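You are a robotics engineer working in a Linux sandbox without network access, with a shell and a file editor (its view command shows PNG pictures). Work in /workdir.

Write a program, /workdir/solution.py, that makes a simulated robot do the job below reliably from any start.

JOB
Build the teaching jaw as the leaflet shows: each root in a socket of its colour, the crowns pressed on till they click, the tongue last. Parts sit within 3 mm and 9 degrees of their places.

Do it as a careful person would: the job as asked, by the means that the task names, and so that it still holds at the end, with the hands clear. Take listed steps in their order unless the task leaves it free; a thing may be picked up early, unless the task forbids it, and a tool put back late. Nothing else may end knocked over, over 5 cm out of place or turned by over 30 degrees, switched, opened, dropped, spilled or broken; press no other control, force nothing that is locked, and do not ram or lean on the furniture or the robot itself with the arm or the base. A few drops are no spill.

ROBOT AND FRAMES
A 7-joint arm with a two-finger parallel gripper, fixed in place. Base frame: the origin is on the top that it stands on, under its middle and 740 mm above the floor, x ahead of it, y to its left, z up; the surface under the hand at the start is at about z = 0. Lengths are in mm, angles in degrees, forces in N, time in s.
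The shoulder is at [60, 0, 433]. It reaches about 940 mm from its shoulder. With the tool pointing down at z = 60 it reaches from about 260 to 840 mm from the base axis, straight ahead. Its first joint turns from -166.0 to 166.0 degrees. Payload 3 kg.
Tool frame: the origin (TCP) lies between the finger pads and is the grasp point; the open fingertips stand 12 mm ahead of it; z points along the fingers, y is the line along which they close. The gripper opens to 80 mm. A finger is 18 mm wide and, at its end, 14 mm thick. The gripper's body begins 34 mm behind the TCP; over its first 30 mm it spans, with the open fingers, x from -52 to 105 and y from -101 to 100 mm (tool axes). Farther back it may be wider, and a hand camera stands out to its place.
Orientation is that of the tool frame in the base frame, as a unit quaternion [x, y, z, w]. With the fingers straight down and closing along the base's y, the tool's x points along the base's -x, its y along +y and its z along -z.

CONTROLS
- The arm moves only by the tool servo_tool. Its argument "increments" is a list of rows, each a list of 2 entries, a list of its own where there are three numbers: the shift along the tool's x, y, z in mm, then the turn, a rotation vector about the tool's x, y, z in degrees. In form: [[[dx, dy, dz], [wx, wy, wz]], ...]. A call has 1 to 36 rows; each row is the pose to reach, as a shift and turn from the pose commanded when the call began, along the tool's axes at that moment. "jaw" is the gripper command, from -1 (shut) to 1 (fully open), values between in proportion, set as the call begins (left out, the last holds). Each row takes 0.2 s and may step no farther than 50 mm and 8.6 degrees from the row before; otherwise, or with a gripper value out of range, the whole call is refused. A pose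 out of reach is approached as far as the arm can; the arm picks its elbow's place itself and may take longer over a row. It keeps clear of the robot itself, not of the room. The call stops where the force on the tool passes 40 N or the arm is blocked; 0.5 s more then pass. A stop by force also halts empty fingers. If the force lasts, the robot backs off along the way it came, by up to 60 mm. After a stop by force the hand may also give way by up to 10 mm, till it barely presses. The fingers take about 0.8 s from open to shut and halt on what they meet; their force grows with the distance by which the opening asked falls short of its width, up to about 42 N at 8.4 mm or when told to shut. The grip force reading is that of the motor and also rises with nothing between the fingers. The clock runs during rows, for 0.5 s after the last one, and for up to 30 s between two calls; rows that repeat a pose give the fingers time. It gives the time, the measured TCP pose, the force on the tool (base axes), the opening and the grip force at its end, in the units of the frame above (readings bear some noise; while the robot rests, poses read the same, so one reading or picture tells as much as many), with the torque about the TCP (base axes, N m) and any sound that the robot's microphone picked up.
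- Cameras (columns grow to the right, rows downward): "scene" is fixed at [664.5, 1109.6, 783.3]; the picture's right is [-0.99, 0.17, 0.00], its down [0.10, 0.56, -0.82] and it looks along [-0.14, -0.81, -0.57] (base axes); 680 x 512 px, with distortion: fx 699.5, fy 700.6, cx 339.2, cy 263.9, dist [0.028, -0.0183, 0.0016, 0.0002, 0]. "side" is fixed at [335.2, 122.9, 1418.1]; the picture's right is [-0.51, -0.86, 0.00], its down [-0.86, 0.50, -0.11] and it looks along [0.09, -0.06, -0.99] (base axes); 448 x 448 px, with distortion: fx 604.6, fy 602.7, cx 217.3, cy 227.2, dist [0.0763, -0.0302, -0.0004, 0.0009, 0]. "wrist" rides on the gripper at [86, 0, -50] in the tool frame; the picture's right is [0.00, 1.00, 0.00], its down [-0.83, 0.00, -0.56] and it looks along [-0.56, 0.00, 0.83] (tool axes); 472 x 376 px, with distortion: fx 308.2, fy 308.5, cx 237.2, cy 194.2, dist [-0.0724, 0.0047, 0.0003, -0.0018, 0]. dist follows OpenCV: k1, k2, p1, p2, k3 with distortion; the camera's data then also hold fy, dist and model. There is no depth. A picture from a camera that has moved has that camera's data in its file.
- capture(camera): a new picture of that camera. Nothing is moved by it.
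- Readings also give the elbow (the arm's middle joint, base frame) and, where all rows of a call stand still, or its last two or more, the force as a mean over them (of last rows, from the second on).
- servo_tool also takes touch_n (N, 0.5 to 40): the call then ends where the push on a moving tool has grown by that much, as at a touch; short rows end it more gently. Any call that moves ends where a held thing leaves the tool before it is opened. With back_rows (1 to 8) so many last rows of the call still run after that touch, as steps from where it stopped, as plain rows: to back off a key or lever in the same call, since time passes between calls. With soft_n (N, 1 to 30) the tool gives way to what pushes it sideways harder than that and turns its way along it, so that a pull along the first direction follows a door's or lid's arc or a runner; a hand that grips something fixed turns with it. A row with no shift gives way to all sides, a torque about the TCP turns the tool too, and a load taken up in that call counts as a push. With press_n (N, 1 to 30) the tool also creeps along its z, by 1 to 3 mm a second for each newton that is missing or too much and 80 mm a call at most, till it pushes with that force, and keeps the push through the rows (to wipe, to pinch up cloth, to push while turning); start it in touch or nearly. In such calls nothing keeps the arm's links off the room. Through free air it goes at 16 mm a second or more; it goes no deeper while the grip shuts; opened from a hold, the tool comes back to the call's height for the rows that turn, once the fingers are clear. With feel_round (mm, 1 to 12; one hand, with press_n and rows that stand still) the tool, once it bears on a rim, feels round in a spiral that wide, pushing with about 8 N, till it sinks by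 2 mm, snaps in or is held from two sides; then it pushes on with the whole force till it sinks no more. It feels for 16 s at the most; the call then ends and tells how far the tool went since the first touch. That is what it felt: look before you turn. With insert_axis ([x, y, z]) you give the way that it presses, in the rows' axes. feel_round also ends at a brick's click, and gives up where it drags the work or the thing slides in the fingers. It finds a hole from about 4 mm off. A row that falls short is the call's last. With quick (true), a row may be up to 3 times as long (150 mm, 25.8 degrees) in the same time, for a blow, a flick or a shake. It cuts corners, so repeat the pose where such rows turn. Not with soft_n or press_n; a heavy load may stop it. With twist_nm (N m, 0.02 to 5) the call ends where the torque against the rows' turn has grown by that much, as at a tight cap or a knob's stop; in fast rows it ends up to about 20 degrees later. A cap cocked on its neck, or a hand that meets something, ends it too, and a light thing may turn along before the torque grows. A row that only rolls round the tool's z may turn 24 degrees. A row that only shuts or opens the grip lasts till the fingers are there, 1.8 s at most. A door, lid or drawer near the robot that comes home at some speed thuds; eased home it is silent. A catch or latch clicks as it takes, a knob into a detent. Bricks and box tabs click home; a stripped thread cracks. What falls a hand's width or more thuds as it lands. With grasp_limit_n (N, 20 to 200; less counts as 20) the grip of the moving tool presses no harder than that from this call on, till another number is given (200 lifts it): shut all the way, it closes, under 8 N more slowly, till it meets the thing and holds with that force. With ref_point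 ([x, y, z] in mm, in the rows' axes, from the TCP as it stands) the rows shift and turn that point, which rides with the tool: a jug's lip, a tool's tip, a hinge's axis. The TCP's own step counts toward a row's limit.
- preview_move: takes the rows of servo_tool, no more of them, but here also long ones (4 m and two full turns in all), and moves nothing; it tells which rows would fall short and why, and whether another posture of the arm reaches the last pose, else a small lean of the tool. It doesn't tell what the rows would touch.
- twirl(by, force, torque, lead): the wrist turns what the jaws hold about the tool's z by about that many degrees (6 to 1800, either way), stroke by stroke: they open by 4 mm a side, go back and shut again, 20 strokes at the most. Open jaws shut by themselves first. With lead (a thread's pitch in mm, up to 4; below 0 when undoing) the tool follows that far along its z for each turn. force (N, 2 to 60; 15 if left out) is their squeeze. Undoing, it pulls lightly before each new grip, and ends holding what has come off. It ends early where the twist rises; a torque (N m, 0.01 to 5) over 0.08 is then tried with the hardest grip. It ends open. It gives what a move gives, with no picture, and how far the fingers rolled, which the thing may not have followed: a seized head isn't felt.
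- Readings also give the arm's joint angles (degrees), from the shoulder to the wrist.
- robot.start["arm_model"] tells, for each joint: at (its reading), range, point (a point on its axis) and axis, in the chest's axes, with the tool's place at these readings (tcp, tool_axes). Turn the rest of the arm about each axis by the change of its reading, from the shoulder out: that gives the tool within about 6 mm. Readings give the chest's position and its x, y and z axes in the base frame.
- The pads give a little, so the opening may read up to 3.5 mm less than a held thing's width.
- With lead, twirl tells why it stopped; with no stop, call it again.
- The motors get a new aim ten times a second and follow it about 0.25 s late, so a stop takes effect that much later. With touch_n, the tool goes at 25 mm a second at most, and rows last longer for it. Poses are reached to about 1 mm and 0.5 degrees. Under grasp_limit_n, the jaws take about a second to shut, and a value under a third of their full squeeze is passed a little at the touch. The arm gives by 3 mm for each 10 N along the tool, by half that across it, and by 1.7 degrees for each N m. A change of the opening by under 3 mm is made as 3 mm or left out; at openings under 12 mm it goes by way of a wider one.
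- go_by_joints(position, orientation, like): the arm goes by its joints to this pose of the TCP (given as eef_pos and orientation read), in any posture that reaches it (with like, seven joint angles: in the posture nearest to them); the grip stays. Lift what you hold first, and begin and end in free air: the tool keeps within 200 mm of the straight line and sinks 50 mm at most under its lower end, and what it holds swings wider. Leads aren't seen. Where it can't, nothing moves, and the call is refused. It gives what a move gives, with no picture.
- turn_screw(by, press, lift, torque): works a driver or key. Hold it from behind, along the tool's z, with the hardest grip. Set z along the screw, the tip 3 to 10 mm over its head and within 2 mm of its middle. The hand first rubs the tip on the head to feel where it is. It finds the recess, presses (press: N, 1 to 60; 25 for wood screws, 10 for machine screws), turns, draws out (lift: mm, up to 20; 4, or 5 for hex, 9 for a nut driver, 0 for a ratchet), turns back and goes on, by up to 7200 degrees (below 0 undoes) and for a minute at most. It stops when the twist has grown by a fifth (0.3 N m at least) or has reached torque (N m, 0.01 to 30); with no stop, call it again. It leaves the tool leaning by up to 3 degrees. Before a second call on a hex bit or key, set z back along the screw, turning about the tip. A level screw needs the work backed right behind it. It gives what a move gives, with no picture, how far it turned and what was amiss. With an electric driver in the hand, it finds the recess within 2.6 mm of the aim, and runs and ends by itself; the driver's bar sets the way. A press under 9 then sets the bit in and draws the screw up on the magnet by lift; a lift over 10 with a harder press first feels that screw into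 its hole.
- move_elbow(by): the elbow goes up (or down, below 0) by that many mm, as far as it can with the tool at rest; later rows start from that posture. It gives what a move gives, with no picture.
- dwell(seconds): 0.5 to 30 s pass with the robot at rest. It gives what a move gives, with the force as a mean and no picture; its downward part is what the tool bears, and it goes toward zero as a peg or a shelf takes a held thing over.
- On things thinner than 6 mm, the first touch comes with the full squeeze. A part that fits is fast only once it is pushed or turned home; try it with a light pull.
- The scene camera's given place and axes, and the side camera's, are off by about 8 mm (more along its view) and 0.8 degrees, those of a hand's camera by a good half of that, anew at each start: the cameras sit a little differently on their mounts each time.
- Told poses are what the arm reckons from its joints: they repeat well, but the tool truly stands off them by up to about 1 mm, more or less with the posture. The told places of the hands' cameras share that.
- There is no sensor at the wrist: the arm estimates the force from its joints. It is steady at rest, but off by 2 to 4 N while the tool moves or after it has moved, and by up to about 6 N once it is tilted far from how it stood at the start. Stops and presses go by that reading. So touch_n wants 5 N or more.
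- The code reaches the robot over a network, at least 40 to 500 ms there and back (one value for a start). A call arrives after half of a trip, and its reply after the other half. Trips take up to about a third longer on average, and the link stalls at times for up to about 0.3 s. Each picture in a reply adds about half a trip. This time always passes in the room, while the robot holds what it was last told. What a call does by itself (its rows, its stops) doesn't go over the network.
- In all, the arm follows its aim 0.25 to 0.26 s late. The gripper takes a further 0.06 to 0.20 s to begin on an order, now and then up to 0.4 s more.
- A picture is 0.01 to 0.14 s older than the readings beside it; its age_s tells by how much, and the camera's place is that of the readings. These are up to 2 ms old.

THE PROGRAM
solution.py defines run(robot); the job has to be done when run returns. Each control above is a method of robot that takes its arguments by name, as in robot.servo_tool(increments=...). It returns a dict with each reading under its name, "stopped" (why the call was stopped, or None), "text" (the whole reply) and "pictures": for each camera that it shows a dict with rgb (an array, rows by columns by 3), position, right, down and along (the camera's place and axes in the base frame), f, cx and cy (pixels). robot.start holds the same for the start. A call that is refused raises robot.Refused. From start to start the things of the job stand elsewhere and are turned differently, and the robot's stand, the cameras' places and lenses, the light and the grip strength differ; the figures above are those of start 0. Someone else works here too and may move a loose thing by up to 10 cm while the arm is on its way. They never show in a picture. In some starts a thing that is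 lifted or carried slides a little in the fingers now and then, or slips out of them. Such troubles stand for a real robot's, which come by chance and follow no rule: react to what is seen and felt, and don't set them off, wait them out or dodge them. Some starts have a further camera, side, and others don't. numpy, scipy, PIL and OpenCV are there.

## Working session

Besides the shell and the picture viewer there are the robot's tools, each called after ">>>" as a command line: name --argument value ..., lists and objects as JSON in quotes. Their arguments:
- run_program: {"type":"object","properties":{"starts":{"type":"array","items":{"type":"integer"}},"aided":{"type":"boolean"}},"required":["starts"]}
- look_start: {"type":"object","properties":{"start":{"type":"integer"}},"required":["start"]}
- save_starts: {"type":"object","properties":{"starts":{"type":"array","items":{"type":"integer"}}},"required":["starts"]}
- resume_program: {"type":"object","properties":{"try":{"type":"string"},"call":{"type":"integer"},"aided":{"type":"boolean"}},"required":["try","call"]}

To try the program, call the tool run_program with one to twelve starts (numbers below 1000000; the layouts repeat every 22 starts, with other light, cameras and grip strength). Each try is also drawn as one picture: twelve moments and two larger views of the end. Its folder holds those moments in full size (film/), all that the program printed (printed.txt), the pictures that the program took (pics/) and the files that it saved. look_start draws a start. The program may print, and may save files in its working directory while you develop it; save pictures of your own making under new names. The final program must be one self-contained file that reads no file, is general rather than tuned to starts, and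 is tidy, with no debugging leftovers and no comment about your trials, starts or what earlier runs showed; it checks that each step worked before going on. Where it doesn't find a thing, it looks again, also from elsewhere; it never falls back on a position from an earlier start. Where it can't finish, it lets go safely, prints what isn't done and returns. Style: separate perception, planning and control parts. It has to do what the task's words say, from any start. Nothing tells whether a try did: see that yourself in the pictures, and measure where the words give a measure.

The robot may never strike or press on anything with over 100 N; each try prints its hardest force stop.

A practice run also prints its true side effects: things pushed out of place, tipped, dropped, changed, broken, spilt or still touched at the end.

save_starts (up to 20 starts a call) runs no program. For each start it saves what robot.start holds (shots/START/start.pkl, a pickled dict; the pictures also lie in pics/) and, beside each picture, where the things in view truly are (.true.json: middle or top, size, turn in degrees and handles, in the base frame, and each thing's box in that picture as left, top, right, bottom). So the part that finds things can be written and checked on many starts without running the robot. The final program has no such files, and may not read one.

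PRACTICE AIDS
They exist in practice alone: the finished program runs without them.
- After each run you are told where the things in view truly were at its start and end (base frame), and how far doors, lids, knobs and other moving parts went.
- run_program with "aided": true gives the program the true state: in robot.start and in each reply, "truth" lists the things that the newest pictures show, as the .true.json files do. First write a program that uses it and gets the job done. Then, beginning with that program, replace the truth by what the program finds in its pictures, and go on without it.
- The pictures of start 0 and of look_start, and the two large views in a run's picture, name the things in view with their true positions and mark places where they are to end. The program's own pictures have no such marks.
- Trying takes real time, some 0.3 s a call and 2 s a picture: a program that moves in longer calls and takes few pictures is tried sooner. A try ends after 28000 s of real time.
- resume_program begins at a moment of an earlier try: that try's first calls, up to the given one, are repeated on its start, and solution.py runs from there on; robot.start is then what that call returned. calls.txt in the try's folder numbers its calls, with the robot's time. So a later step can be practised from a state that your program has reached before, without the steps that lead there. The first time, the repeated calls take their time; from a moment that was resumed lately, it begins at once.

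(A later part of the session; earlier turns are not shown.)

View /workdir/runs/019_start51/film.png

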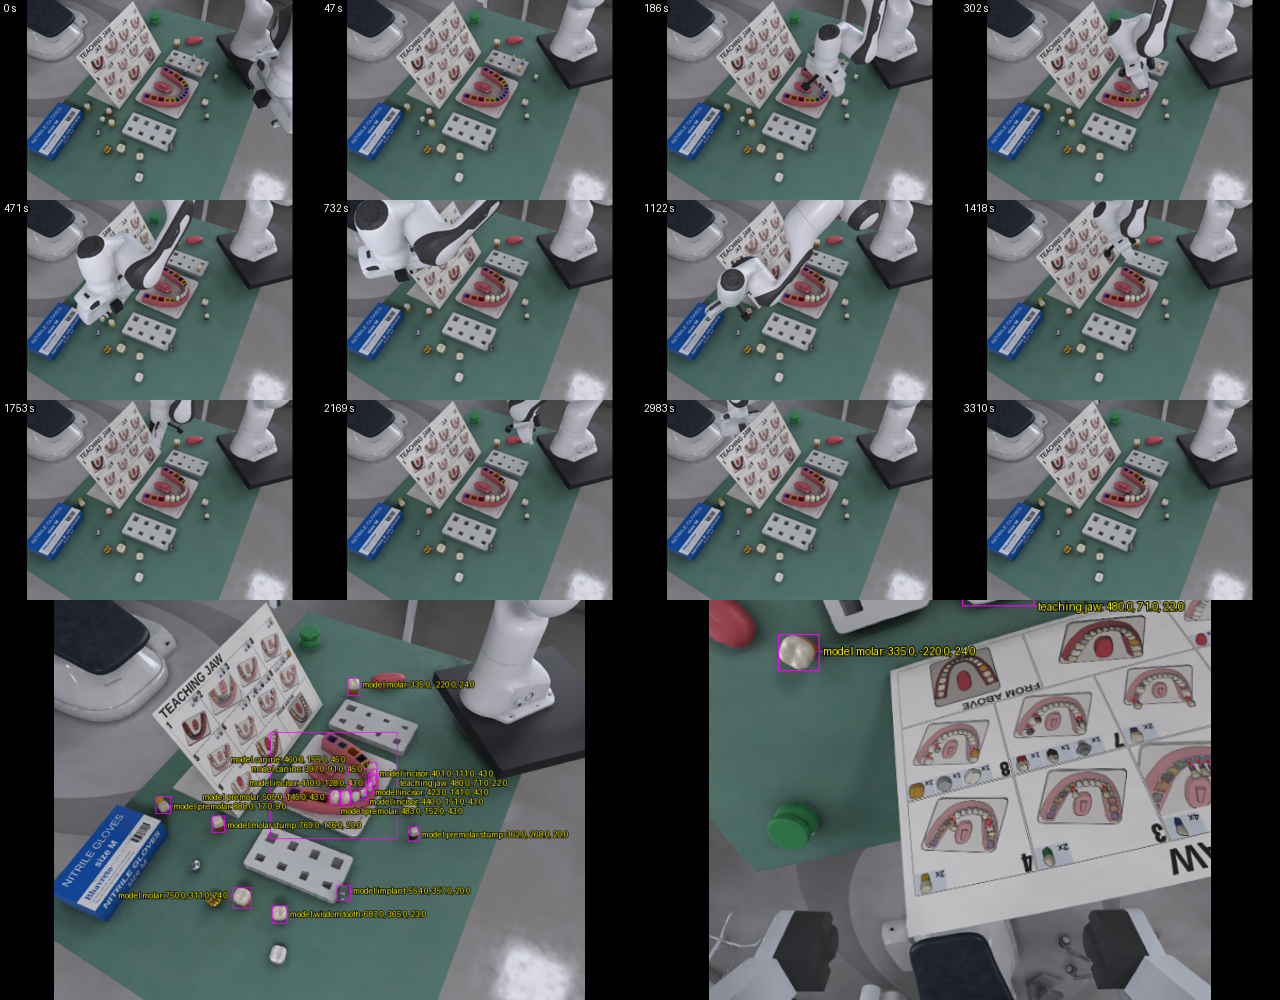

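```bash
cd /workdir; wc -l src/*.py; ls runs | tail -20
```

```text
    85 src/00_head.py
   188 src/10_shapes.py
   151 src/20_view.py
   135 src/21_fit.py
    92 src/22_find.py
   290 src/23_parts.py
   183 src/24_scene.py
    85 src/30_kin.py
   161 src/31_plan.py
   299 src/32_grasp.py
   110 src/40_arm.py
   500 src/50_job.py
  2279 total
018_start34
018_start35
018_start37
018_start38
018_start39
018_start40
018_start41
018_start42
019_start31
019_start32
019_start42
019_start43
019_start44
019_start45
019_start46
019_start47
019_start48
019_start49
019_start50
019_start51
```

```bash
cd /workdir; cat src/00_head.py src/10_shapes.py
```

```text
"""Builds the teaching jaw: roots into their sockets, crowns pressed on, the tongue last.

The file has five parts: the kit's shapes, perception, planning, control and the job itself.
Lengths are in mm, angles in degrees, and poses are 4 x 4 matrices in the base frame.
"""
import copy
import functools
import itertools
from dataclasses import dataclass, replace

import cv2
import numpy as np
from scipy import ndimage
from scipy.optimize import linear_sum_assignment
from scipy.sparse.csgraph import dijkstra
from scipy.spatial import ConvexHull
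from scipy.spatial.transform import Rotation

UP = np.array([0.0, 0.0, 1.0])


def pose(position=(0, 0, 0), turn=(0, 0, 0)):
    """Pose from a position and a rotation vector."""
    T = np.eye(4)
    T[:3, :3] = cv2.Rodrigues(np.radians(np.asarray(turn, float)))[0]
    T[:3, 3] = position
    return T


def flat(x, y, z, yaw):
    """Upright pose, turned by yaw about the vertical."""
    return pose((x, y, z), (0, 0, yaw))


def shifted(T, by):
    """The pose moved along the base axes."""
    return pose(by) @ T


def inverse(T):
    inv = np.eye(4)
    inv[:3, :3] = T[:3, :3].T
    inv[:3, 3] = -T[:3, :3].T @ T[:3, 3]
    return inv


def place(T, points):
    return np.asarray(points, float) @ T[:3, :3].T + T[:3, 3]


def turn_of(T):
    return Rotation.from_matrix(T[:3, :3]).as_rotvec(degrees=True)


def yaw_of(T):
    return np.degrees(np.arctan2(T[1, 0], T[0, 0]))


def tilt_of(T):
    return np.degrees(np.arccos(np.clip(T[2, 2], -1, 1)))


def difference(A, B):
    """Distance and angle between two poses."""
    D = inverse(A) @ B
    return np.linalg.norm(D[:3, 3]), np.linalg.norm(turn_of(D))


def between(A, B, share):
    D = inverse(A) @ B
    return A @ pose(share * D[:3, 3], share * turn_of(D))


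def wrap(angle, period=360):
    return (angle + period / 2) % period - period / 2


def unit(v):
    return v / np.maximum(np.linalg.norm(v, axis=-1, keepdims=True), 1e-9)


def lattice(*axes):
    return np.stack(np.meshgrid(*axes, indexing="ij"), -1)



# ======================================================================================
# The kit: every thing is a set of convex pieces, each of one colour
# ======================================================================================

FACETS = unit(np.array([d for d in itertools.product((-1, 0, 1), repeat=3) if any(d)]
                       + [(x, y, 0) for x in (-2, -1, 1, 2) for y in (-2, -1, 1, 2) if abs(x) != abs(y)]
                       + [(0, -3 ** 0.5, 1), (0, 3 ** 0.5, -1)], float))
ROOT_FOOT, RIM_HEIGHT, TRAY_HEIGHT, TRAY_FLOOR, HOLE_HALF = 18.0, 42.6, 16.0, 4.0, 13.0


class Shape:
    def __init__(self, name, pieces):
        self.name = name
        self.colours = [colour for colour, _ in pieces]
        self.pieces = [corners for _, corners in pieces]
        self.bounds = np.array([(corners @ FACETS.T).max(0) for corners in self.pieces])
        self.corners = np.vstack(self.pieces)
        low, high = self.corners.min(0), self.corners.max(0)
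        self.middle, self.half = (low + high) / 2, (high - low) / 2
        self.radius = np.linalg.norm(self.corners - self.middle, axis=1).max()


class Kind(Shape):
    """A part to be fitted: how high it is held, where it goes, and whether it goes in one way round only."""

    def __init__(self, name, pieces, grip, places, foot=ROOT_FOOT, keyed=False):
        super().__init__(name, pieces)
        self.grip, self.keyed = grip, keyed
        self.seats = [flat(x, y, foot, yaw) for x, y, yaw in places]
        self.rooted = foot == ROOT_FOOT


@dataclass(eq=False)
class Thing:
    shape: Shape
    pose: np.ndarray

    @property
    def middle(self):
        return place(self.pose, self.shape.middle)


def loft(z, x, y, power=2.0, taper=0.0, shift=0.0, corners=32):
    """Corners of a body through level rings, given their heights and half sizes; a high power squares them."""
    angle = (np.arange(corners) + 0.5) * 2 * np.pi / corners
    u, v = (np.sign(w) * np.abs(w) ** (2 / power) for w in (np.cos(angle), np.sin(angle)))
    z, x, y, shift = (column[:, None] for column in np.broadcast_arrays(np.atleast_1d(z), x, y, shift))
    return np.stack([u * (x - taper * v * y), shift + v * y, z + 0 * u], -1).reshape(-1, 3)


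def block(x, y, z):
    return lattice(x, y, z).reshape(-1, 3).astype(float)


def root(colour, x, y, taper=0.0):
    inset = np.array([2.5, 1.2, 0, 0])
    return [(colour, loft([0, 2.4, 7, 24.6], x - inset, y - inset, 14, taper, corners=16))]


def cusps(colour, x, y, base, top, size):
    heights = [base, (base + 3 * top) / 4, top]
    hill = loft(heights, size[0] * np.array([1, 0.52, 0.18]), size[1] * np.array([1, 0.52, 0.18]), corners=12)
    return [(colour, hill + (dx, dy, 0)) for dx in sorted({-x, x}) for dy in (-y, y)]


def crown(colours, z, x, y, power, hills):
    """A crown's side, and its top with the cusps, which on metal looks unlike the side."""
    side, top = colours
    cap = loft([z[-1], z[-1] + 1], [x[-1], x[-1] - 0.4], [y[-1], y[-1] - 0.4], power)
    return [(side, loft(z, x, y, power)), (top, cap)] + cusps(top, *hills)


def stump(colour, collar, power, peg):
    return [(colour, loft([24.6, 27], *collar, power)),
            (colour, loft([27, 36.8, 38.5], peg[0] - np.array([0, 0, 1.1]), peg[1] - np.array([0, 0, 1.1]), 14,
                          corners=16))]


# The sockets along the arch: place (x, y, yaw) in the jaw's frame, colour, and half sizes and taper of the rim.
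HALF_ARCH = [(-92.4, 54.6, -80.2), (-86.2, 23.2, -77.7), (-78.0, -9.7, -73.2), (-68.8, -36.5, -66.8),
             (-58.5, -57.3, -59.0), (-44.8, -75.05, -43.6), (-27.8, -86.3, -24.1), (-9.5, -91.25, -7.55)]
ARCH = HALF_ARCH + [(-x, y, -yaw) for x, y, yaw in HALF_ARCH[::-1]]
ARCH_COLOURS = ("purple orange red yellow yellow green blue blue "
                "blue blue green yellow black orange metal purple").split()
RIM_SIZES = {"blue": (8.0, 9.85, 0.13), "green": (9.4, 11.55, 0.13), "yellow": (10.45, 12.45, 0),
             "black": (9.7, 11.3, 0), "orange": (15.15, 13.4, 0), "red": (14.95, 13.3, 0),
             "metal": (12.0, 10.45, 0), "purple": (13.3, 11.7, 0)}


def sockets(colour):
    return [spot for spot, its in zip(ARCH, ARCH_COLOURS) if its == colour]


def gum():
    spots = [(-95.9, 75.0, -81)] + ARCH + [(95.9, 75.0, 81)]
    widths = np.array([21, 22.1, 23.7, 23.5, 21.2, 20.4, 19.2, 17.7, 17.5])
    slices = [place(flat(x, y, 0, yaw), loft([12, 34.5, 42.3], 0, width - np.array([0, 2.4, 4.5]), 14, corners=8))
              for (x, y, yaw), width in zip(spots, np.r_[widths, widths[::-1]])]
    return [("pink", np.vstack(pair)) for pair in zip(slices, slices[1:])]


RIMS = Shape("socket rims", [
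    (colour, place(flat(x, y, 0, yaw), loft(RIM_HEIGHT, *RIM_SIZES[colour][:2], 12, RIM_SIZES[colour][2])))
    for (x, y, yaw), colour in zip(ARCH, ARCH_COLOURS)])
IMPLANT_RIM = Shape("implant's rim", [("metal", RIMS.pieces[ARCH_COLOURS.index("metal")])])
JAW = Shape("jaw", [("grey", loft([0, 12], 119.4, 115.2, 15, shift=-2.6, corners=48)),
                    ("pink", loft([12, 27, 30], [24.1, 25.3, 22.8], [44.6, 45.9, 43.4], 2.6, shift=21.2)),
                    ("pink", loft([30, 39], 7, 20.4, 40, 0.105, 21, corners=8))] + gum())
TRAY = Shape("tray", [("grey", loft([0, TRAY_HEIGHT], 54.7, 106.3, 20, corners=48))])
HOLES = {TRAY: block([-27, 27], [-78, -26, 26, 78], [TRAY_FLOOR]), JAW: [(x, y, ROOT_FOOT) for x, y, _ in ARCH]}
LEAFLET = Shape("leaflet", [("paper", place(pose((0, 0, 1), (-30, 0, 0)), block([-211, 211], [0, 2], [0, 298]))),
                            ("paper", block([-211, 211], [0, 193], [0, 3]))])
GLOVE_BOX = Shape("glove box", [("navy", block([-110, 110], [-57.5, 57.5], [0, 56]))])
JAR = Shape("jar", [("green", loft([0, 41], 31, 31))])
BYSTANDERS = [LEAFLET, GLOVE_BOX, JAR]
STAND = Shape("stand", [("black", block([-205, 150], [-130, 220], [65, 105])),
                        ("paper", loft([0, 70], 122, 122)), ("paper", loft([100, 350], 90, 90) + (60, 0, 0)),
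                        ("navy", loft([100, 1200], 40, 40) + (-150, 170, 0))])

INCISOR = Kind("incisor", root("blue", 4.7, 6.1, 0.135) + [("ivory", loft(
    [24.6, 27.5, 30, 34, 39, 44, 48, 49.7], [5.9, 6.6, 7.2, 7.7, 8.3, 8.5, 8.3, 7.6],
    [7.4, 8.4, 8.6, 8.4, 6.8, 4.3, 1.9, 0.9], 2.5, shift=[0, 0, 0, 0, -0.55, -1.3, -1.9, -1.8]))],
    38.0, sockets("blue"), keyed=True)
CANINE = Kind("canine", root("green", 5.9, 7.75, 0.13) + [("ivory", loft(
    [24.6, 27.5, 30, 35, 40, 44, 48, 51, 52.4], [7.3, 8.0, 8.6, 9.7, 10.1, 9.3, 6.6, 3.1, 0.5],
    [9.3, 10.25, 10.55, 10.3, 8.9, 6.9, 4.5, 2.5, 1.0], 2.45, shift=[0, 0, 0, 0, -0.3, -0.8, -1.3, -1.6, -1.9]))],
    38.0, sockets("green"), keyed=True)
PREMOLAR = Kind("premolar", root("yellow", 7.05, 8.45) + [("ivory", loft(
    [24.5, 27.5, 31, 36, 41, 44.1], [9.15, 9.96, 10.4, 10.6, 10.4, 9.6], [10.5, 11.4, 11.9, 12.1, 11.9, 11.6], 2.43))]
    + cusps("ivory", 0, 7.2, 44.3, 48, (7.9, 5.4)), 39.0, sockets("yellow"))
MOLAR = Kind("molar", root("orange", 11.45, 9.8) + [("ivory", loft(
    [24.6, 27.6, 30.5, 35, 39, 42.3], [14.05, 15.05, 15.5, 15.8, 15.6, 15.2], [13.15, 14.2, 14.6, 14.85, 14.65, 14.1],
    3.1))] + cusps("ivory", 7.3, 7.0, 42.6, 46.5, (7.2, 7.0)), 39.0, sockets("orange"))
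WISDOM = Kind("wisdom tooth", root("purple", 9.55, 8.05) + [("ivory", loft(
    [24.5, 27.5, 30, 34, 38, 40], [12.25, 13.4, 13.8, 13.9, 13.7, 13.4], [11.4, 12.45, 12.9, 13.0, 12.8, 12.45],
    3.05))] + cusps("ivory", 6.5, 6.4, 41.1, 44.2, (6.1, 5.9)), 39.0, sockets("purple"))
IMPLANT = Kind("implant", [("metal", loft([0, 2, 16], [5.2, 6.7, 6.7], [5.2, 6.7, 6.7], corners=16)),
                           ("metal", loft([16, 24.6], 8.6, 6.5, 14, corners=16))]
               + stump("metal", (13.8, 12.9), 3, (7.7, 6.25)), 41.0, sockets("metal"))
PREMOLAR_STUMP = Kind("premolar stump", root("black", 6.6, 8.1) + stump("ivory", (9.2, 10.5), 2.43, (5.65, 6.9)),
                      41.0, sockets("black"))
MOLAR_STUMP = Kind("molar stump", root("red", 11.4, 9.8) + stump("ivory", (13.8, 12.9), 3, (9.9, 8.95)),
                   41.0, sockets("red"))
WHITE_CROWN = Kind("white crown", crown(
    ("white", "white"), [0, 3, 7, 11, 13.8], [14.1, 15.3, 15.8, 15.6, 15.25], [13.2, 14.3, 14.8, 14.6, 14.25], 3.1,
    (7.3, 7.0, 15, 18.2, (7.2, 7.0))), 14.5, sockets("metal"), 45.3)
STEEL_CROWN = Kind("steel crown", crown(
    ("mirror", "metal"), [0, 3, 8, 14.7], [9.2, 10.0, 10.4, 9.95], [10.5, 11.4, 11.9, 11.15], 2.5,
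    (0, 6.75, 15.7, 20, (7.55, 4.9))), 14.5, sockets("black"), 45.3)
GOLD_CROWN = Kind("gold crown", crown(
    ("olive", "gold"), [0, 3, 7, 13.8], [13.6, 14.7, 15.1, 15.2], [12.8, 13.9, 14.3, 14.2], 3.0,
    (7.3, 6.8, 14.8, 18, (6.95, 6.45))), 14.5, sockets("red"), 45.3)
TONGUE = Kind("tongue", [("pink", loft([0, 2, 10, 15.2, 19.2, 22.7, 25.3], [22.6, 24.6, 24.8, 23.7, 21.1, 14.5, 6],
                                       [47.1, 49.7, 49.8, 48, 44.4, 35.1, 20], 2.48, -0.072, corners=40))],
              15.0, [(0, 21.2, 0)], 30.0, keyed=True)

# The leaflet's steps, in three stages: the roots, the crowns and the tongue.
STAGES = [[[INCISOR], [CANINE], [PREMOLAR], [MOLAR], [WISDOM], [IMPLANT, PREMOLAR_STUMP, MOLAR_STUMP]],
          [[WHITE_CROWN, STEEL_CROWN, GOLD_CROWN]],
          [[TONGUE]]]
KINDS = [kind for stage in STAGES for step in stage for kind in step]
CROWN_OF = {IMPLANT: WHITE_CROWN, PREMOLAR_STUMP: STEEL_CROWN, MOLAR_STUMP: GOLD_CROWN}

FINGERTIP = 12


@functools.cache
def hand_balls(gap):
    """The hand as balls (x, y, z, radius) in the tool's frame; the fingers come first."""
    def balls(radius, x, y, z):
        points = block(x, y, z)
        return np.c_[points, np.full(len(points), radius)]

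    finger = np.vstack([balls(0.5, [-8.5, 8.5], [0.5, 13.5], [11.5]),
                        balls(2, [-7, -2.3, 2.3, 7], [2, 7, 12], [10, 5, 0]),
                        balls(4, [-5, 0, 5], [4, 12], [-6, -12]), balls(6, [-4, 4], [7, 18], [-20, -28])])
    finger[:, 1] += gap / 2
    return np.vstack([finger, finger * (1, -1, 1, 1),
                      balls(10, [-11, 11], np.linspace(-91, 91, 17), [-44]),
                      balls(26, [0], np.linspace(-76, 76, 7), [-62, -85]),
                      balls(7, [-46, -36], [-11, 0, 11], [-48, -60, -72]),
                      balls(18, [91], [-7, 7], [-58]), balls(14, [60], [0], [-78]),
                      balls(50, [0], [0], [-125, -165]), balls(58, [0], [0], [-205, -245])])


FINGER_BALLS = int((hand_balls(0)[:, 2] > -30).sum())
```

```bash
cd /workdir; cat src/20_view.py src/21_fit.py src/22_find.py
```

```text
# ======================================================================================
# Perception: pictures
# ======================================================================================

CAMERA_PITCH = 34.18
CAMERA_MOUNT = pose((86, 0, -50), (0, -CAMERA_PITCH, 0)) @ pose(turn=(0, 0, 90))
FINGER_ROW = 265

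# Tones are log brightness, redness and blueness, balanced so that the table has TABLE_TONE. A colour runs from a pale
# to a full (redness, blueness), within a tolerance, and between two brightnesses.
TABLE_TONE = np.array([4.55, -0.26, -0.10], np.float32)
PALETTE = {"table": ((-0.27, -0.03), (-0.24, -0.18), 0.06, (0, 9)),
           "paper": ((-0.01, 0.01), (0.09, -0.05), 0.06, (3.9, 9)),
           "grey": ((-0.01, 0.01), (0.09, -0.01), 0.04, (4.1, 9)),
           "white": ((-0.03, 0.02), (0.05, -0.05), 0.04, (4.7, 9)),
           "metal": ((-0.08, 0.02), (0.01, -0.01), 0.05, (3.7, 5.2)),
           "black": ((-0.14, -0.08), (0.05, -0.03), 0.06, (0, 3.9)),
           "ivory": ((-0.01, -0.10), (0.18, -0.17), 0.045, (4.2, 9)),
           "gold": ((0.10, -0.40), (0.30, -1.20), 0.12, (0, 9)),
           "olive": ((-0.15, -0.40), (0.15, -1.00), 0.14, (0, 4.6)),
           "yellow": ((0.11, -0.42), (0.22, -1.30), 0.08, (0, 9)),
           "orange": ((0.30, -0.28), (0.68, -0.85), 0.085, (0, 9)),
           "red": ((0.38, -0.10), (1.15, -0.14), 0.06, (0, 9)),
           "pink": ((0.35, 0.03), (0.80, 0.09), 0.055, (0, 9)),
           "purple": ((0.07, 0.21), (0.38, 0.68), 0.075, (0, 9)),
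           "blue": ((-0.18, 0.27), (-0.60, 0.50), 0.10, (0, 9)),
           "navy": ((-0.20, 0.42), (-1.00, 0.62), 0.11, (0, 9)),
           "green": ((-0.39, -0.33), (-0.82, -0.52), 0.08, (0, 9))}


def likeness(tones, colour):
    """How well balanced tones match a colour, from 0 to 1."""
    pale, full, tolerance, (darkest, brightest) = PALETTE[colour]
    run = np.subtract(full, pale, dtype=np.float32)
    offset = tones[..., 1:] - np.float32(pale)
    offset -= (offset @ run / (run @ run)).clip(0, 1)[..., None] * run
    beyond = tones[..., 0] - tones[..., 0].clip(darkest, brightest)
    return np.exp(-((offset[..., 0] ** 2 + offset[..., 1] ** 2) / tolerance ** 2 + (beyond / 0.15) ** 2) / 2)


class Camera:
    """A camera's lens, and what has been measured of how its told place is off."""

    def __init__(self, picture):
        self.K = np.array([[picture["f"], 0, picture["cx"]], [0, picture.get("fy", picture["f"]), picture["cy"]],
                           [0, 0, 1.0]])
        self.size = picture["rgb"].shape[1::-1]
        distortion = np.array(picture.get("dist", np.zeros(5)), float)
        self.maps = cv2.initUndistortRectifyMap(self.K, distortion, None, self.K, self.size, cv2.CV_32FC1)
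        self.correction = np.eye(4)
        self.offsets = []
        self.cast = np.zeros(3, np.float32)

    def balance(self, views):
        """Measures the colour cast on the table, which fills most of the views."""
        tones = np.vstack([view.raw[::4, ::4].reshape(-1, 3) for view in views])
        for reach in (0.16, 0.1, 0.08):
            table = np.linalg.norm((tones - self.cast - TABLE_TONE)[:, 1:], axis=1) < reach
            if table.mean() > 0.02:
                self.cast = np.median(tones[table], 0) - TABLE_TONE


class View:
    """An undistorted picture as log brightness, redness and blueness, and the place it was taken from."""

    def __init__(self, camera, picture, tool=None, gap=None):
        self.camera, self.gap = camera, gap
        self.told = pose(picture["position"])
        axes = np.transpose([picture["right"], picture["down"], picture["along"]])
        self.told[:3, :3] = Rotation.from_matrix(axes).as_matrix()
        if tool is not None:
            camera.offsets.append(tool[:3, 3] - self.tool[:3, 3])
            self.told = shifted(self.told, np.mean(camera.offsets[-30:], 0))
        rgb = cv2.remap(picture["rgb"].astype(np.float32), *camera.maps, cv2.INTER_CUBIC,
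                        borderMode=cv2.BORDER_REPLICATE)
        red, green, blue = cv2.split(np.log(cv2.GaussianBlur(rgb.clip(0), (0, 0), 0.5) + 12))
        self.raw = np.dstack([(red + green + blue) / 3, red - green, blue - green])
        self.settle()

    def settle(self):
        """Takes up the camera's correction, and masks the fingers."""
        self.pose = self.told @ self.camera.correction
        self.usable = np.pad(np.ones(np.subtract(self.raw.shape[:2], 4), np.uint8), 2)
        if self.gap is not None:
            finger = np.vstack([block([-10, 10], [-1, 16], [13, -10]), block([-12, 12], [0, 30], [-25])])
            for side in (-1, 1):
                self.paint(self.usable, place(self.tool, (finger + (0, self.gap / 2, 0)) * (1, side, 1)), 0)

    @property
    def tool(self):
        return self.told @ inverse(CAMERA_MOUNT)

    @property
    def eye(self):
        return self.pose[:3, 3]

    def project(self, points):
        rays = place(inverse(self.pose), points) @ self.camera.K.T
        return rays[..., :2] / np.maximum(rays[..., 2:], 1e-3)

    def tones(self, pixels):
        return sample(self.raw, pixels) - self.camera.cast

    def paint(self, image, corners, value):
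        """Fills the silhouette of a convex body."""
        hull = cv2.convexHull(np.clip(self.project(corners) * 16, -1e6, 1e6).astype(np.int32))
        cv2.fillConvexPoly(image, hull, value, shift=4)

    def cover(self, image, thing, value):
        for piece in thing.shape.pieces:
            self.paint(image, place(thing.pose, piece), value)

    def sees(self, points):
        return sample(self.usable, self.project(points)) > 0

    def faces(self, thing):
        corners, enough = thing.shape.corners, 0.1 if thing.shape in KINDS else 0.3
        return self.sees(place(thing.pose, corners[::len(corners) // 24 + 1])).mean() > enough


def sample(image, pixels):
    """The image's values at these pixels, and zero outside it."""
    count = pixels.size // 2
    width = min(max(count, 1), 4096)
    rows = np.zeros((-(-max(count, 1) // width) * width, 2), np.float32)
    rows[:count] = pixels.reshape(-1, 2).clip(-9, 9999)
    values = cv2.remap(image, rows.reshape(-1, width, 2), None, cv2.INTER_LINEAR)
    return values.reshape(len(rows), -1)[:count].reshape(pixels.shape[:-1] + image.shape[2:])


def blocked(eyes, points, T, bounds):
    """Which lines of sight pass through one of the convex pieces with these bounds at pose T."""
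    eyes, points = place(inverse(T), eyes), place(inverse(T), points)
    slope = ((points - eyes) @ FACETS.T)[..., None, :] + 1e-9
    crossing = (bounds - (eyes @ FACETS.T)[..., None, :]) / slope
    enter = np.where(slope < 0, crossing, 0).max(-1)
    leave = np.where(slope > 0, crossing, 0.997).min(-1)
    return (enter < np.minimum(leave, 0.997)).any(-1)


def hidden(eye, points, things):
    """Which points lie behind or inside one of the things."""
    result = np.zeros(len(points), bool)
    sight = unit(points - eye)
    for thing in things:
        near = np.linalg.norm(np.cross(sight, thing.middle - eye), axis=1) < thing.shape.radius
        if near.any():
            result[near] |= blocked(eye, points[near], thing.pose, thing.shape.bounds)
    return result


# ======================================================================================
# Perception: fitting a shape's outline to the edges in several views
# ======================================================================================

FIXED = (0.01,) * 6
UPRIGHT = (30, 30, 0.01, 0.01, 0.01, 60)
FREE = (30, 30, 30, 60, 60, 60)


def outline(view, thing, others, step):
    """Visible points of the thing's outline, their outward normals in the picture and their pieces' numbers."""
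    shape = thing.shape
    bodies = np.split(place(thing.pose, shape.corners), np.cumsum([len(piece) for piece in shape.pieces])[:-1])
    points, normals, numbers, hulls = [], [], [], []
    for number, corners in enumerate(bodies):
        pixels = view.project(corners).clip(-3000, 3000)
        hull = cv2.convexHull(pixels.astype(np.float32), returnPoints=False)[:, 0]
        after = np.append(hull[1:], hull[0])
        sides = pixels[after] - pixels[hull]
        lengths = np.hypot(*sides.T) + 1e-9
        outward = sides[:, ::-1] * (1, -1) / lengths[:, None]
        ends = np.cumsum(lengths)
        along = np.arange(step / 2, ends[-1], step)
        side = np.searchsorted(ends, along)
        share = ((ends[side] - along) / lengths[side])[:, None]
        points.append(share * corners[hull[side]] + (1 - share) * corners[after[side]])
        normals.append(outward[side])
        numbers.append(np.full(len(side), number))
        hulls.append((outward, (outward * pixels[hull]).sum(1)))
    points, normals, numbers = np.vstack(points), np.vstack(normals), np.concatenate(numbers)
    colours = np.array(shape.colours)
    shown = view.sees(points) & (colours[numbers] != "mirror")
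    points, normals, numbers = points[shown], normals[shown], numbers[shown]
    beside = view.project(points) + 0.7 * normals
    covered = np.zeros(len(points), bool)
    for number, (outward, offsets) in enumerate(hulls):
        inside = ((beside @ outward.T - offsets).max(1) < 0.3) & (numbers != number) & ~covered
        unlike = inside & (colours[numbers] != colours[number])
        if unlike.any():
            inside[unlike] = blocked(view.eye, points[unlike], thing.pose, shape.bounds[number:number + 1])
        covered |= inside
    covered[~covered] = hidden(view.eye, points[~covered], others)
    return points[~covered], normals[~covered], numbers[~covered]


def edges(view, pixels, normals, colours, spread):
    """For each outline point: how far out the likeliest edge lies (pixels), and how clear it is (0 to 1)."""
    reach = int(2 * max(2, 2.5 * spread)) + 5
    offsets = np.arange(-reach, reach + 1) / 2
    profiles = view.tones(pixels[:, None] + offsets[:, None] * normals[:, None])
    slopes = ndimage.gaussian_filter1d(profiles, 1.3, axis=1, order=1, mode="nearest")
    slope = np.linalg.norm(slopes * (2, 3.5, 3.5), axis=2)
    clear = slope / (slope + 0.1)
    rating = clear ** 2 * np.exp(-(offsets / spread) ** 2 / 4.5)
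    rating[:, 1:-1] *= (slope[:, 1:-1] >= slope[:, :-2]) & (slope[:, 1:-1] > slope[:, 2:])
    rating = rating[:, 3:-3]
    for colour in set(colours):
        rows = colours == colour
        like = likeness(profiles[rows], colour)
        rating[rows] *= (0.25 + like[:, :-6]) * (1.25 - like[:, 6:])
    rows, best = np.arange(len(pixels)), rating.argmax(1) + 3
    before, at, after = (slope[rows, best + k] for k in (-1, 0, 1))
    fine = np.clip((before - after) / (2 * (before - 2 * at + after) - 1e-9), -0.5, 0.5)
    return offsets[best] + fine / 2, clear[rows, best] * (rating.max(1) > 0)


@dataclass(eq=False)
class Fit:
    thing: Thing
    support: float = 0.0
    paint: float = 0.0
    count: int = 0

    @property
    def score(self):
        return self.support * self.paint * self.count / (self.count + 40)


def fit(thing, views, spreads, slack=UPRIGHT, others=(), axes=np.eye(3), calibrate=False):
    """Moves the thing till its outline lies on the edges in the views.

    The spreads say, round by round, how many mm off it may still be. The slack says how freely it shifts along and
    turns about the axes. Every view may be off by a little, as the arm's readings are; with calibrate, the place of
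    the camera on its mount is found as well. The implant mirrors what is around it, so its colour counts for less.
    """
    thing = Thing(thing.shape, thing.pose)
    views = [view for view in views if view.faces(thing)]
    if not views:
        return Fit(thing)
    mount = np.array([4, 4, 8, 0.6, 0.6, 0.6]) * (1 if calibrate else 1e-4)
    give = np.concatenate([slack, mount, np.full(3 * len(views), 0.35)])
    state = np.zeros(len(give))
    for spread in spreads:
        rows, misses, weights, tolerances, paints = [], [], [], [], []
        for k, view in enumerate(views):
            columns = slice(12 + 3 * k, 15 + 3 * k)
            eye, turned, f = view.eye, view.pose[:3, :3], view.camera.K[0, 0]
            scale = f / np.linalg.norm(thing.middle - eye)
            seen = Thing(thing.shape, shifted(thing.pose, state[columns]))
            points, normals, numbers = outline(view, seen, others, max(2.0, thing.shape.radius * scale / 25))
            if len(points) < 6:
                continue
            pixels, colours = view.project(points), np.array(thing.shape.colours)[numbers]
            miss, clear = edges(view, pixels, normals, colours, max(0.8, spread * scale))
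            local = (points - eye) @ turned
            pull = np.c_[normals, -(normals * local[:, :2]).sum(1) / local[:, 2]] * f / local[:, 2:]
            row = np.zeros((len(points), len(give)))
            row[:, columns] = pull @ turned.T
            row[:, :3] = row[:, columns] @ axes
            row[:, 3:6] = np.radians(np.cross(points - thing.middle, row[:, columns])) @ axes
            row[:, 6:12] = -np.c_[pull, np.radians(np.cross(local, pull))]
            rows.append(row), misses.append(miss), weights.append(clear)
            tolerances.append(np.full(len(miss), max(0.8, spread * scale)))
            inner = view.tones(pixels - normals * max(1.6, 1.2 * scale))
            paints += [(colour, likeness(inner[colours == colour], colour)) for colour in set(colours)]
        if not rows:
            return Fit(thing)
        J, miss, clear, tolerance = np.vstack(rows), *map(np.concatenate, (misses, weights, tolerances))
        step = np.zeros(len(give))
        for _ in range(4):
            weighted = J.T * (clear ** 2 / (1 + ((miss - J @ step) / (0.6 * tolerance)) ** 2) / tolerance)
            step = np.linalg.solve(weighted @ J + np.diag(give ** -2), weighted @ miss - state / give ** 2)
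        state += step
        about = pose(thing.middle)
        thing.pose = about @ pose(axes @ step[:3], axes @ step[3:6]) @ inverse(about) @ thing.pose
        if calibrate:
            views[0].camera.correction = views[0].camera.correction @ pose(step[6:9], step[9:12])
            for view in views:
                view.settle()
    support = np.mean(clear * np.exp(-((miss - J @ step) / (0.8 * tolerance)) ** 2))
    by_colour = [np.concatenate([like for its, like in paints if its == colour]) for colour in dict(paints)]
    paint = np.mean([(like.sum() + 1) / (len(like) + 2) for like in by_colour])
    return Fit(thing, support, paint ** 0.5 if thing.shape is IMPLANT else paint, len(miss))


# ======================================================================================
# Perception: finding the jaw and the fixtures
# ======================================================================================

def level(height, cell):
    """A level grid over all that the arm reaches."""
    return lattice(np.arange(-300, 1150, cell), np.arange(-900, 1000, cell), [height])[:, :, 0].astype(float)


def colour_map(views, points, colour, others=()):
    """How often the views show that colour at each point."""
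    like = seen = 0
    for view in views:
        shown = view.usable.copy()
        for thing in others:
            view.cover(shown, thing, 0)
        pixels = view.project(points)
        weight = sample(shown, pixels)
        like, seen = like + weight * likeness(view.tones(pixels), colour), seen + weight
    return like / (seen + 0.3)


def best_overlay(evidence, ground, wanted, unwanted, yaws):
    """Slides and turns a template of wanted and unwanted points over a map; gives the best score and pose."""
    cell = ground[1, 0, 0] - ground[0, 0, 0]
    reach = int(np.linalg.norm(np.vstack([wanted, unwanted])[:, :2], axis=1).max() / cell) + 1
    best = (-np.inf, None)
    for yaw in yaws:
        kernel = np.zeros((2 * reach + 1,) * 2, np.float32)
        for points, sign in ((wanted, 1), (unwanted, -1)):
            cells = np.round(place(flat(0, 0, 0, yaw), points)[:, :2] / cell).astype(int) + reach
            np.add.at(kernel, tuple(cells.T), sign / len(points))
        scores = sum(cv2.filter2D(values.astype(np.float32), -1, weights, borderType=cv2.BORDER_CONSTANT)
                     for values, weights in ((evidence, kernel.clip(0)), (evidence.clip(0), kernel.clip(max=0))))
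        at = np.unravel_index(scores.argmax(), scores.shape)
        if scores[at] > best[0]:
            best = (scores[at], flat(*ground[at][:2], 0, yaw))
    return best


def spot_jaw(views):
    """Roughly where the jaw stands, from its pink arch, or None."""
    ground = level(30, 6)
    arch = [flat(x, y, 0, yaw) for x, y, yaw in ARCH]
    wanted = [place(spot, block([-7, 7], [-15, 15], [0])) for spot in arch] + [block([-12, 12], [-9, 11, 31, 51], [0])]
    unwanted = [place(spot, block([-7, 7], [-45], [0])) for spot in arch]
    unwanted += [block([-46, 46], [15, 35, 55, 75], [0]), block([-90, -30, 30, 90], [105], [0])]
    score, found = best_overlay(colour_map(views, ground, "pink"), ground, np.vstack(wanted), np.vstack(unwanted),
                                range(0, 360, 4))
    return Thing(JAW, found) if score > 0.25 else None


def fit_jaw(jaw, views, others=(), calibrate=False, slack=UPRIGHT):
    """The jaw fitted by its outline and then by its sockets' rims."""
    body = fit(jaw, views, [6, 4, 3, 2, 1.5, 1], slack, others, calibrate=calibrate)
    rims = fit(Thing(RIMS, body.thing.pose), views, [1.5, 1, 0.8, 0.6], (1, 1, 0.01, 0.01, 0.01, 0.3), others,
               calibrate=calibrate)
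    count = body.count + rims.count
    support = (body.support * body.count + rims.support * rims.count) / max(count, 1)
    return Fit(Thing(JAW, (rims if rims.count > 60 else body).thing.pose), support, body.paint, count)


class Table:
    """The table's top, as far as it is seen, as a convex polygon."""

    def __init__(self, views):
        ground = level(0, 10)
        green = ndimage.binary_opening(colour_map(views, ground, "table") > 0.35, np.ones((3, 3)))
        self.sides = ConvexHull(ground[green][:, :2]).equations

    def margin(self, points):
        """How far inside its edge the points lie."""
        return -(points[..., :2] @ self.sides[:, :2].T + self.sides[:, 2]).max(-1)


def find_fixture(shape, views, others, table):
    """A thing of one colour that stands on the table, found by its footprint, or None."""
    colour = shape.colours[0]
    ground = level(0 if shape is LEAFLET else shape.corners[:, 2].max(), 8)
    evidence = colour_map(views, ground, colour, others) * (table.margin(ground) > 0)
    evidence = ndimage.grey_closing(evidence, 7) - 0.5 * colour_map(views, ground, "table", others)
    inner, outer = (shape.middle + block(*[np.linspace(-half, half, 12) for half in shape.half[:2] + margin], [0])
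                    for margin in (-6, 16))
    outer = outer[(np.abs(outer - shape.middle)[:, :2] > shape.half[:2] + 15).any(1)]
    _, guess = best_overlay(evidence, ground, inner, outer, range(0, 180, 5))
    centre = pose(shape.middle)
    guesses = [guess @ centre @ flat(0, y, 0, yaw) @ inverse(centre) for y in (-20, 0, 20) for yaw in (0, 180)]
    best = max((fit(Thing(shape, T), views, [16, 12, 8, 5, 3, 2, 1.5], others=others) for T in guesses),
               key=lambda found: found.score)
    return best.thing if best.score > 0.12 else None
```

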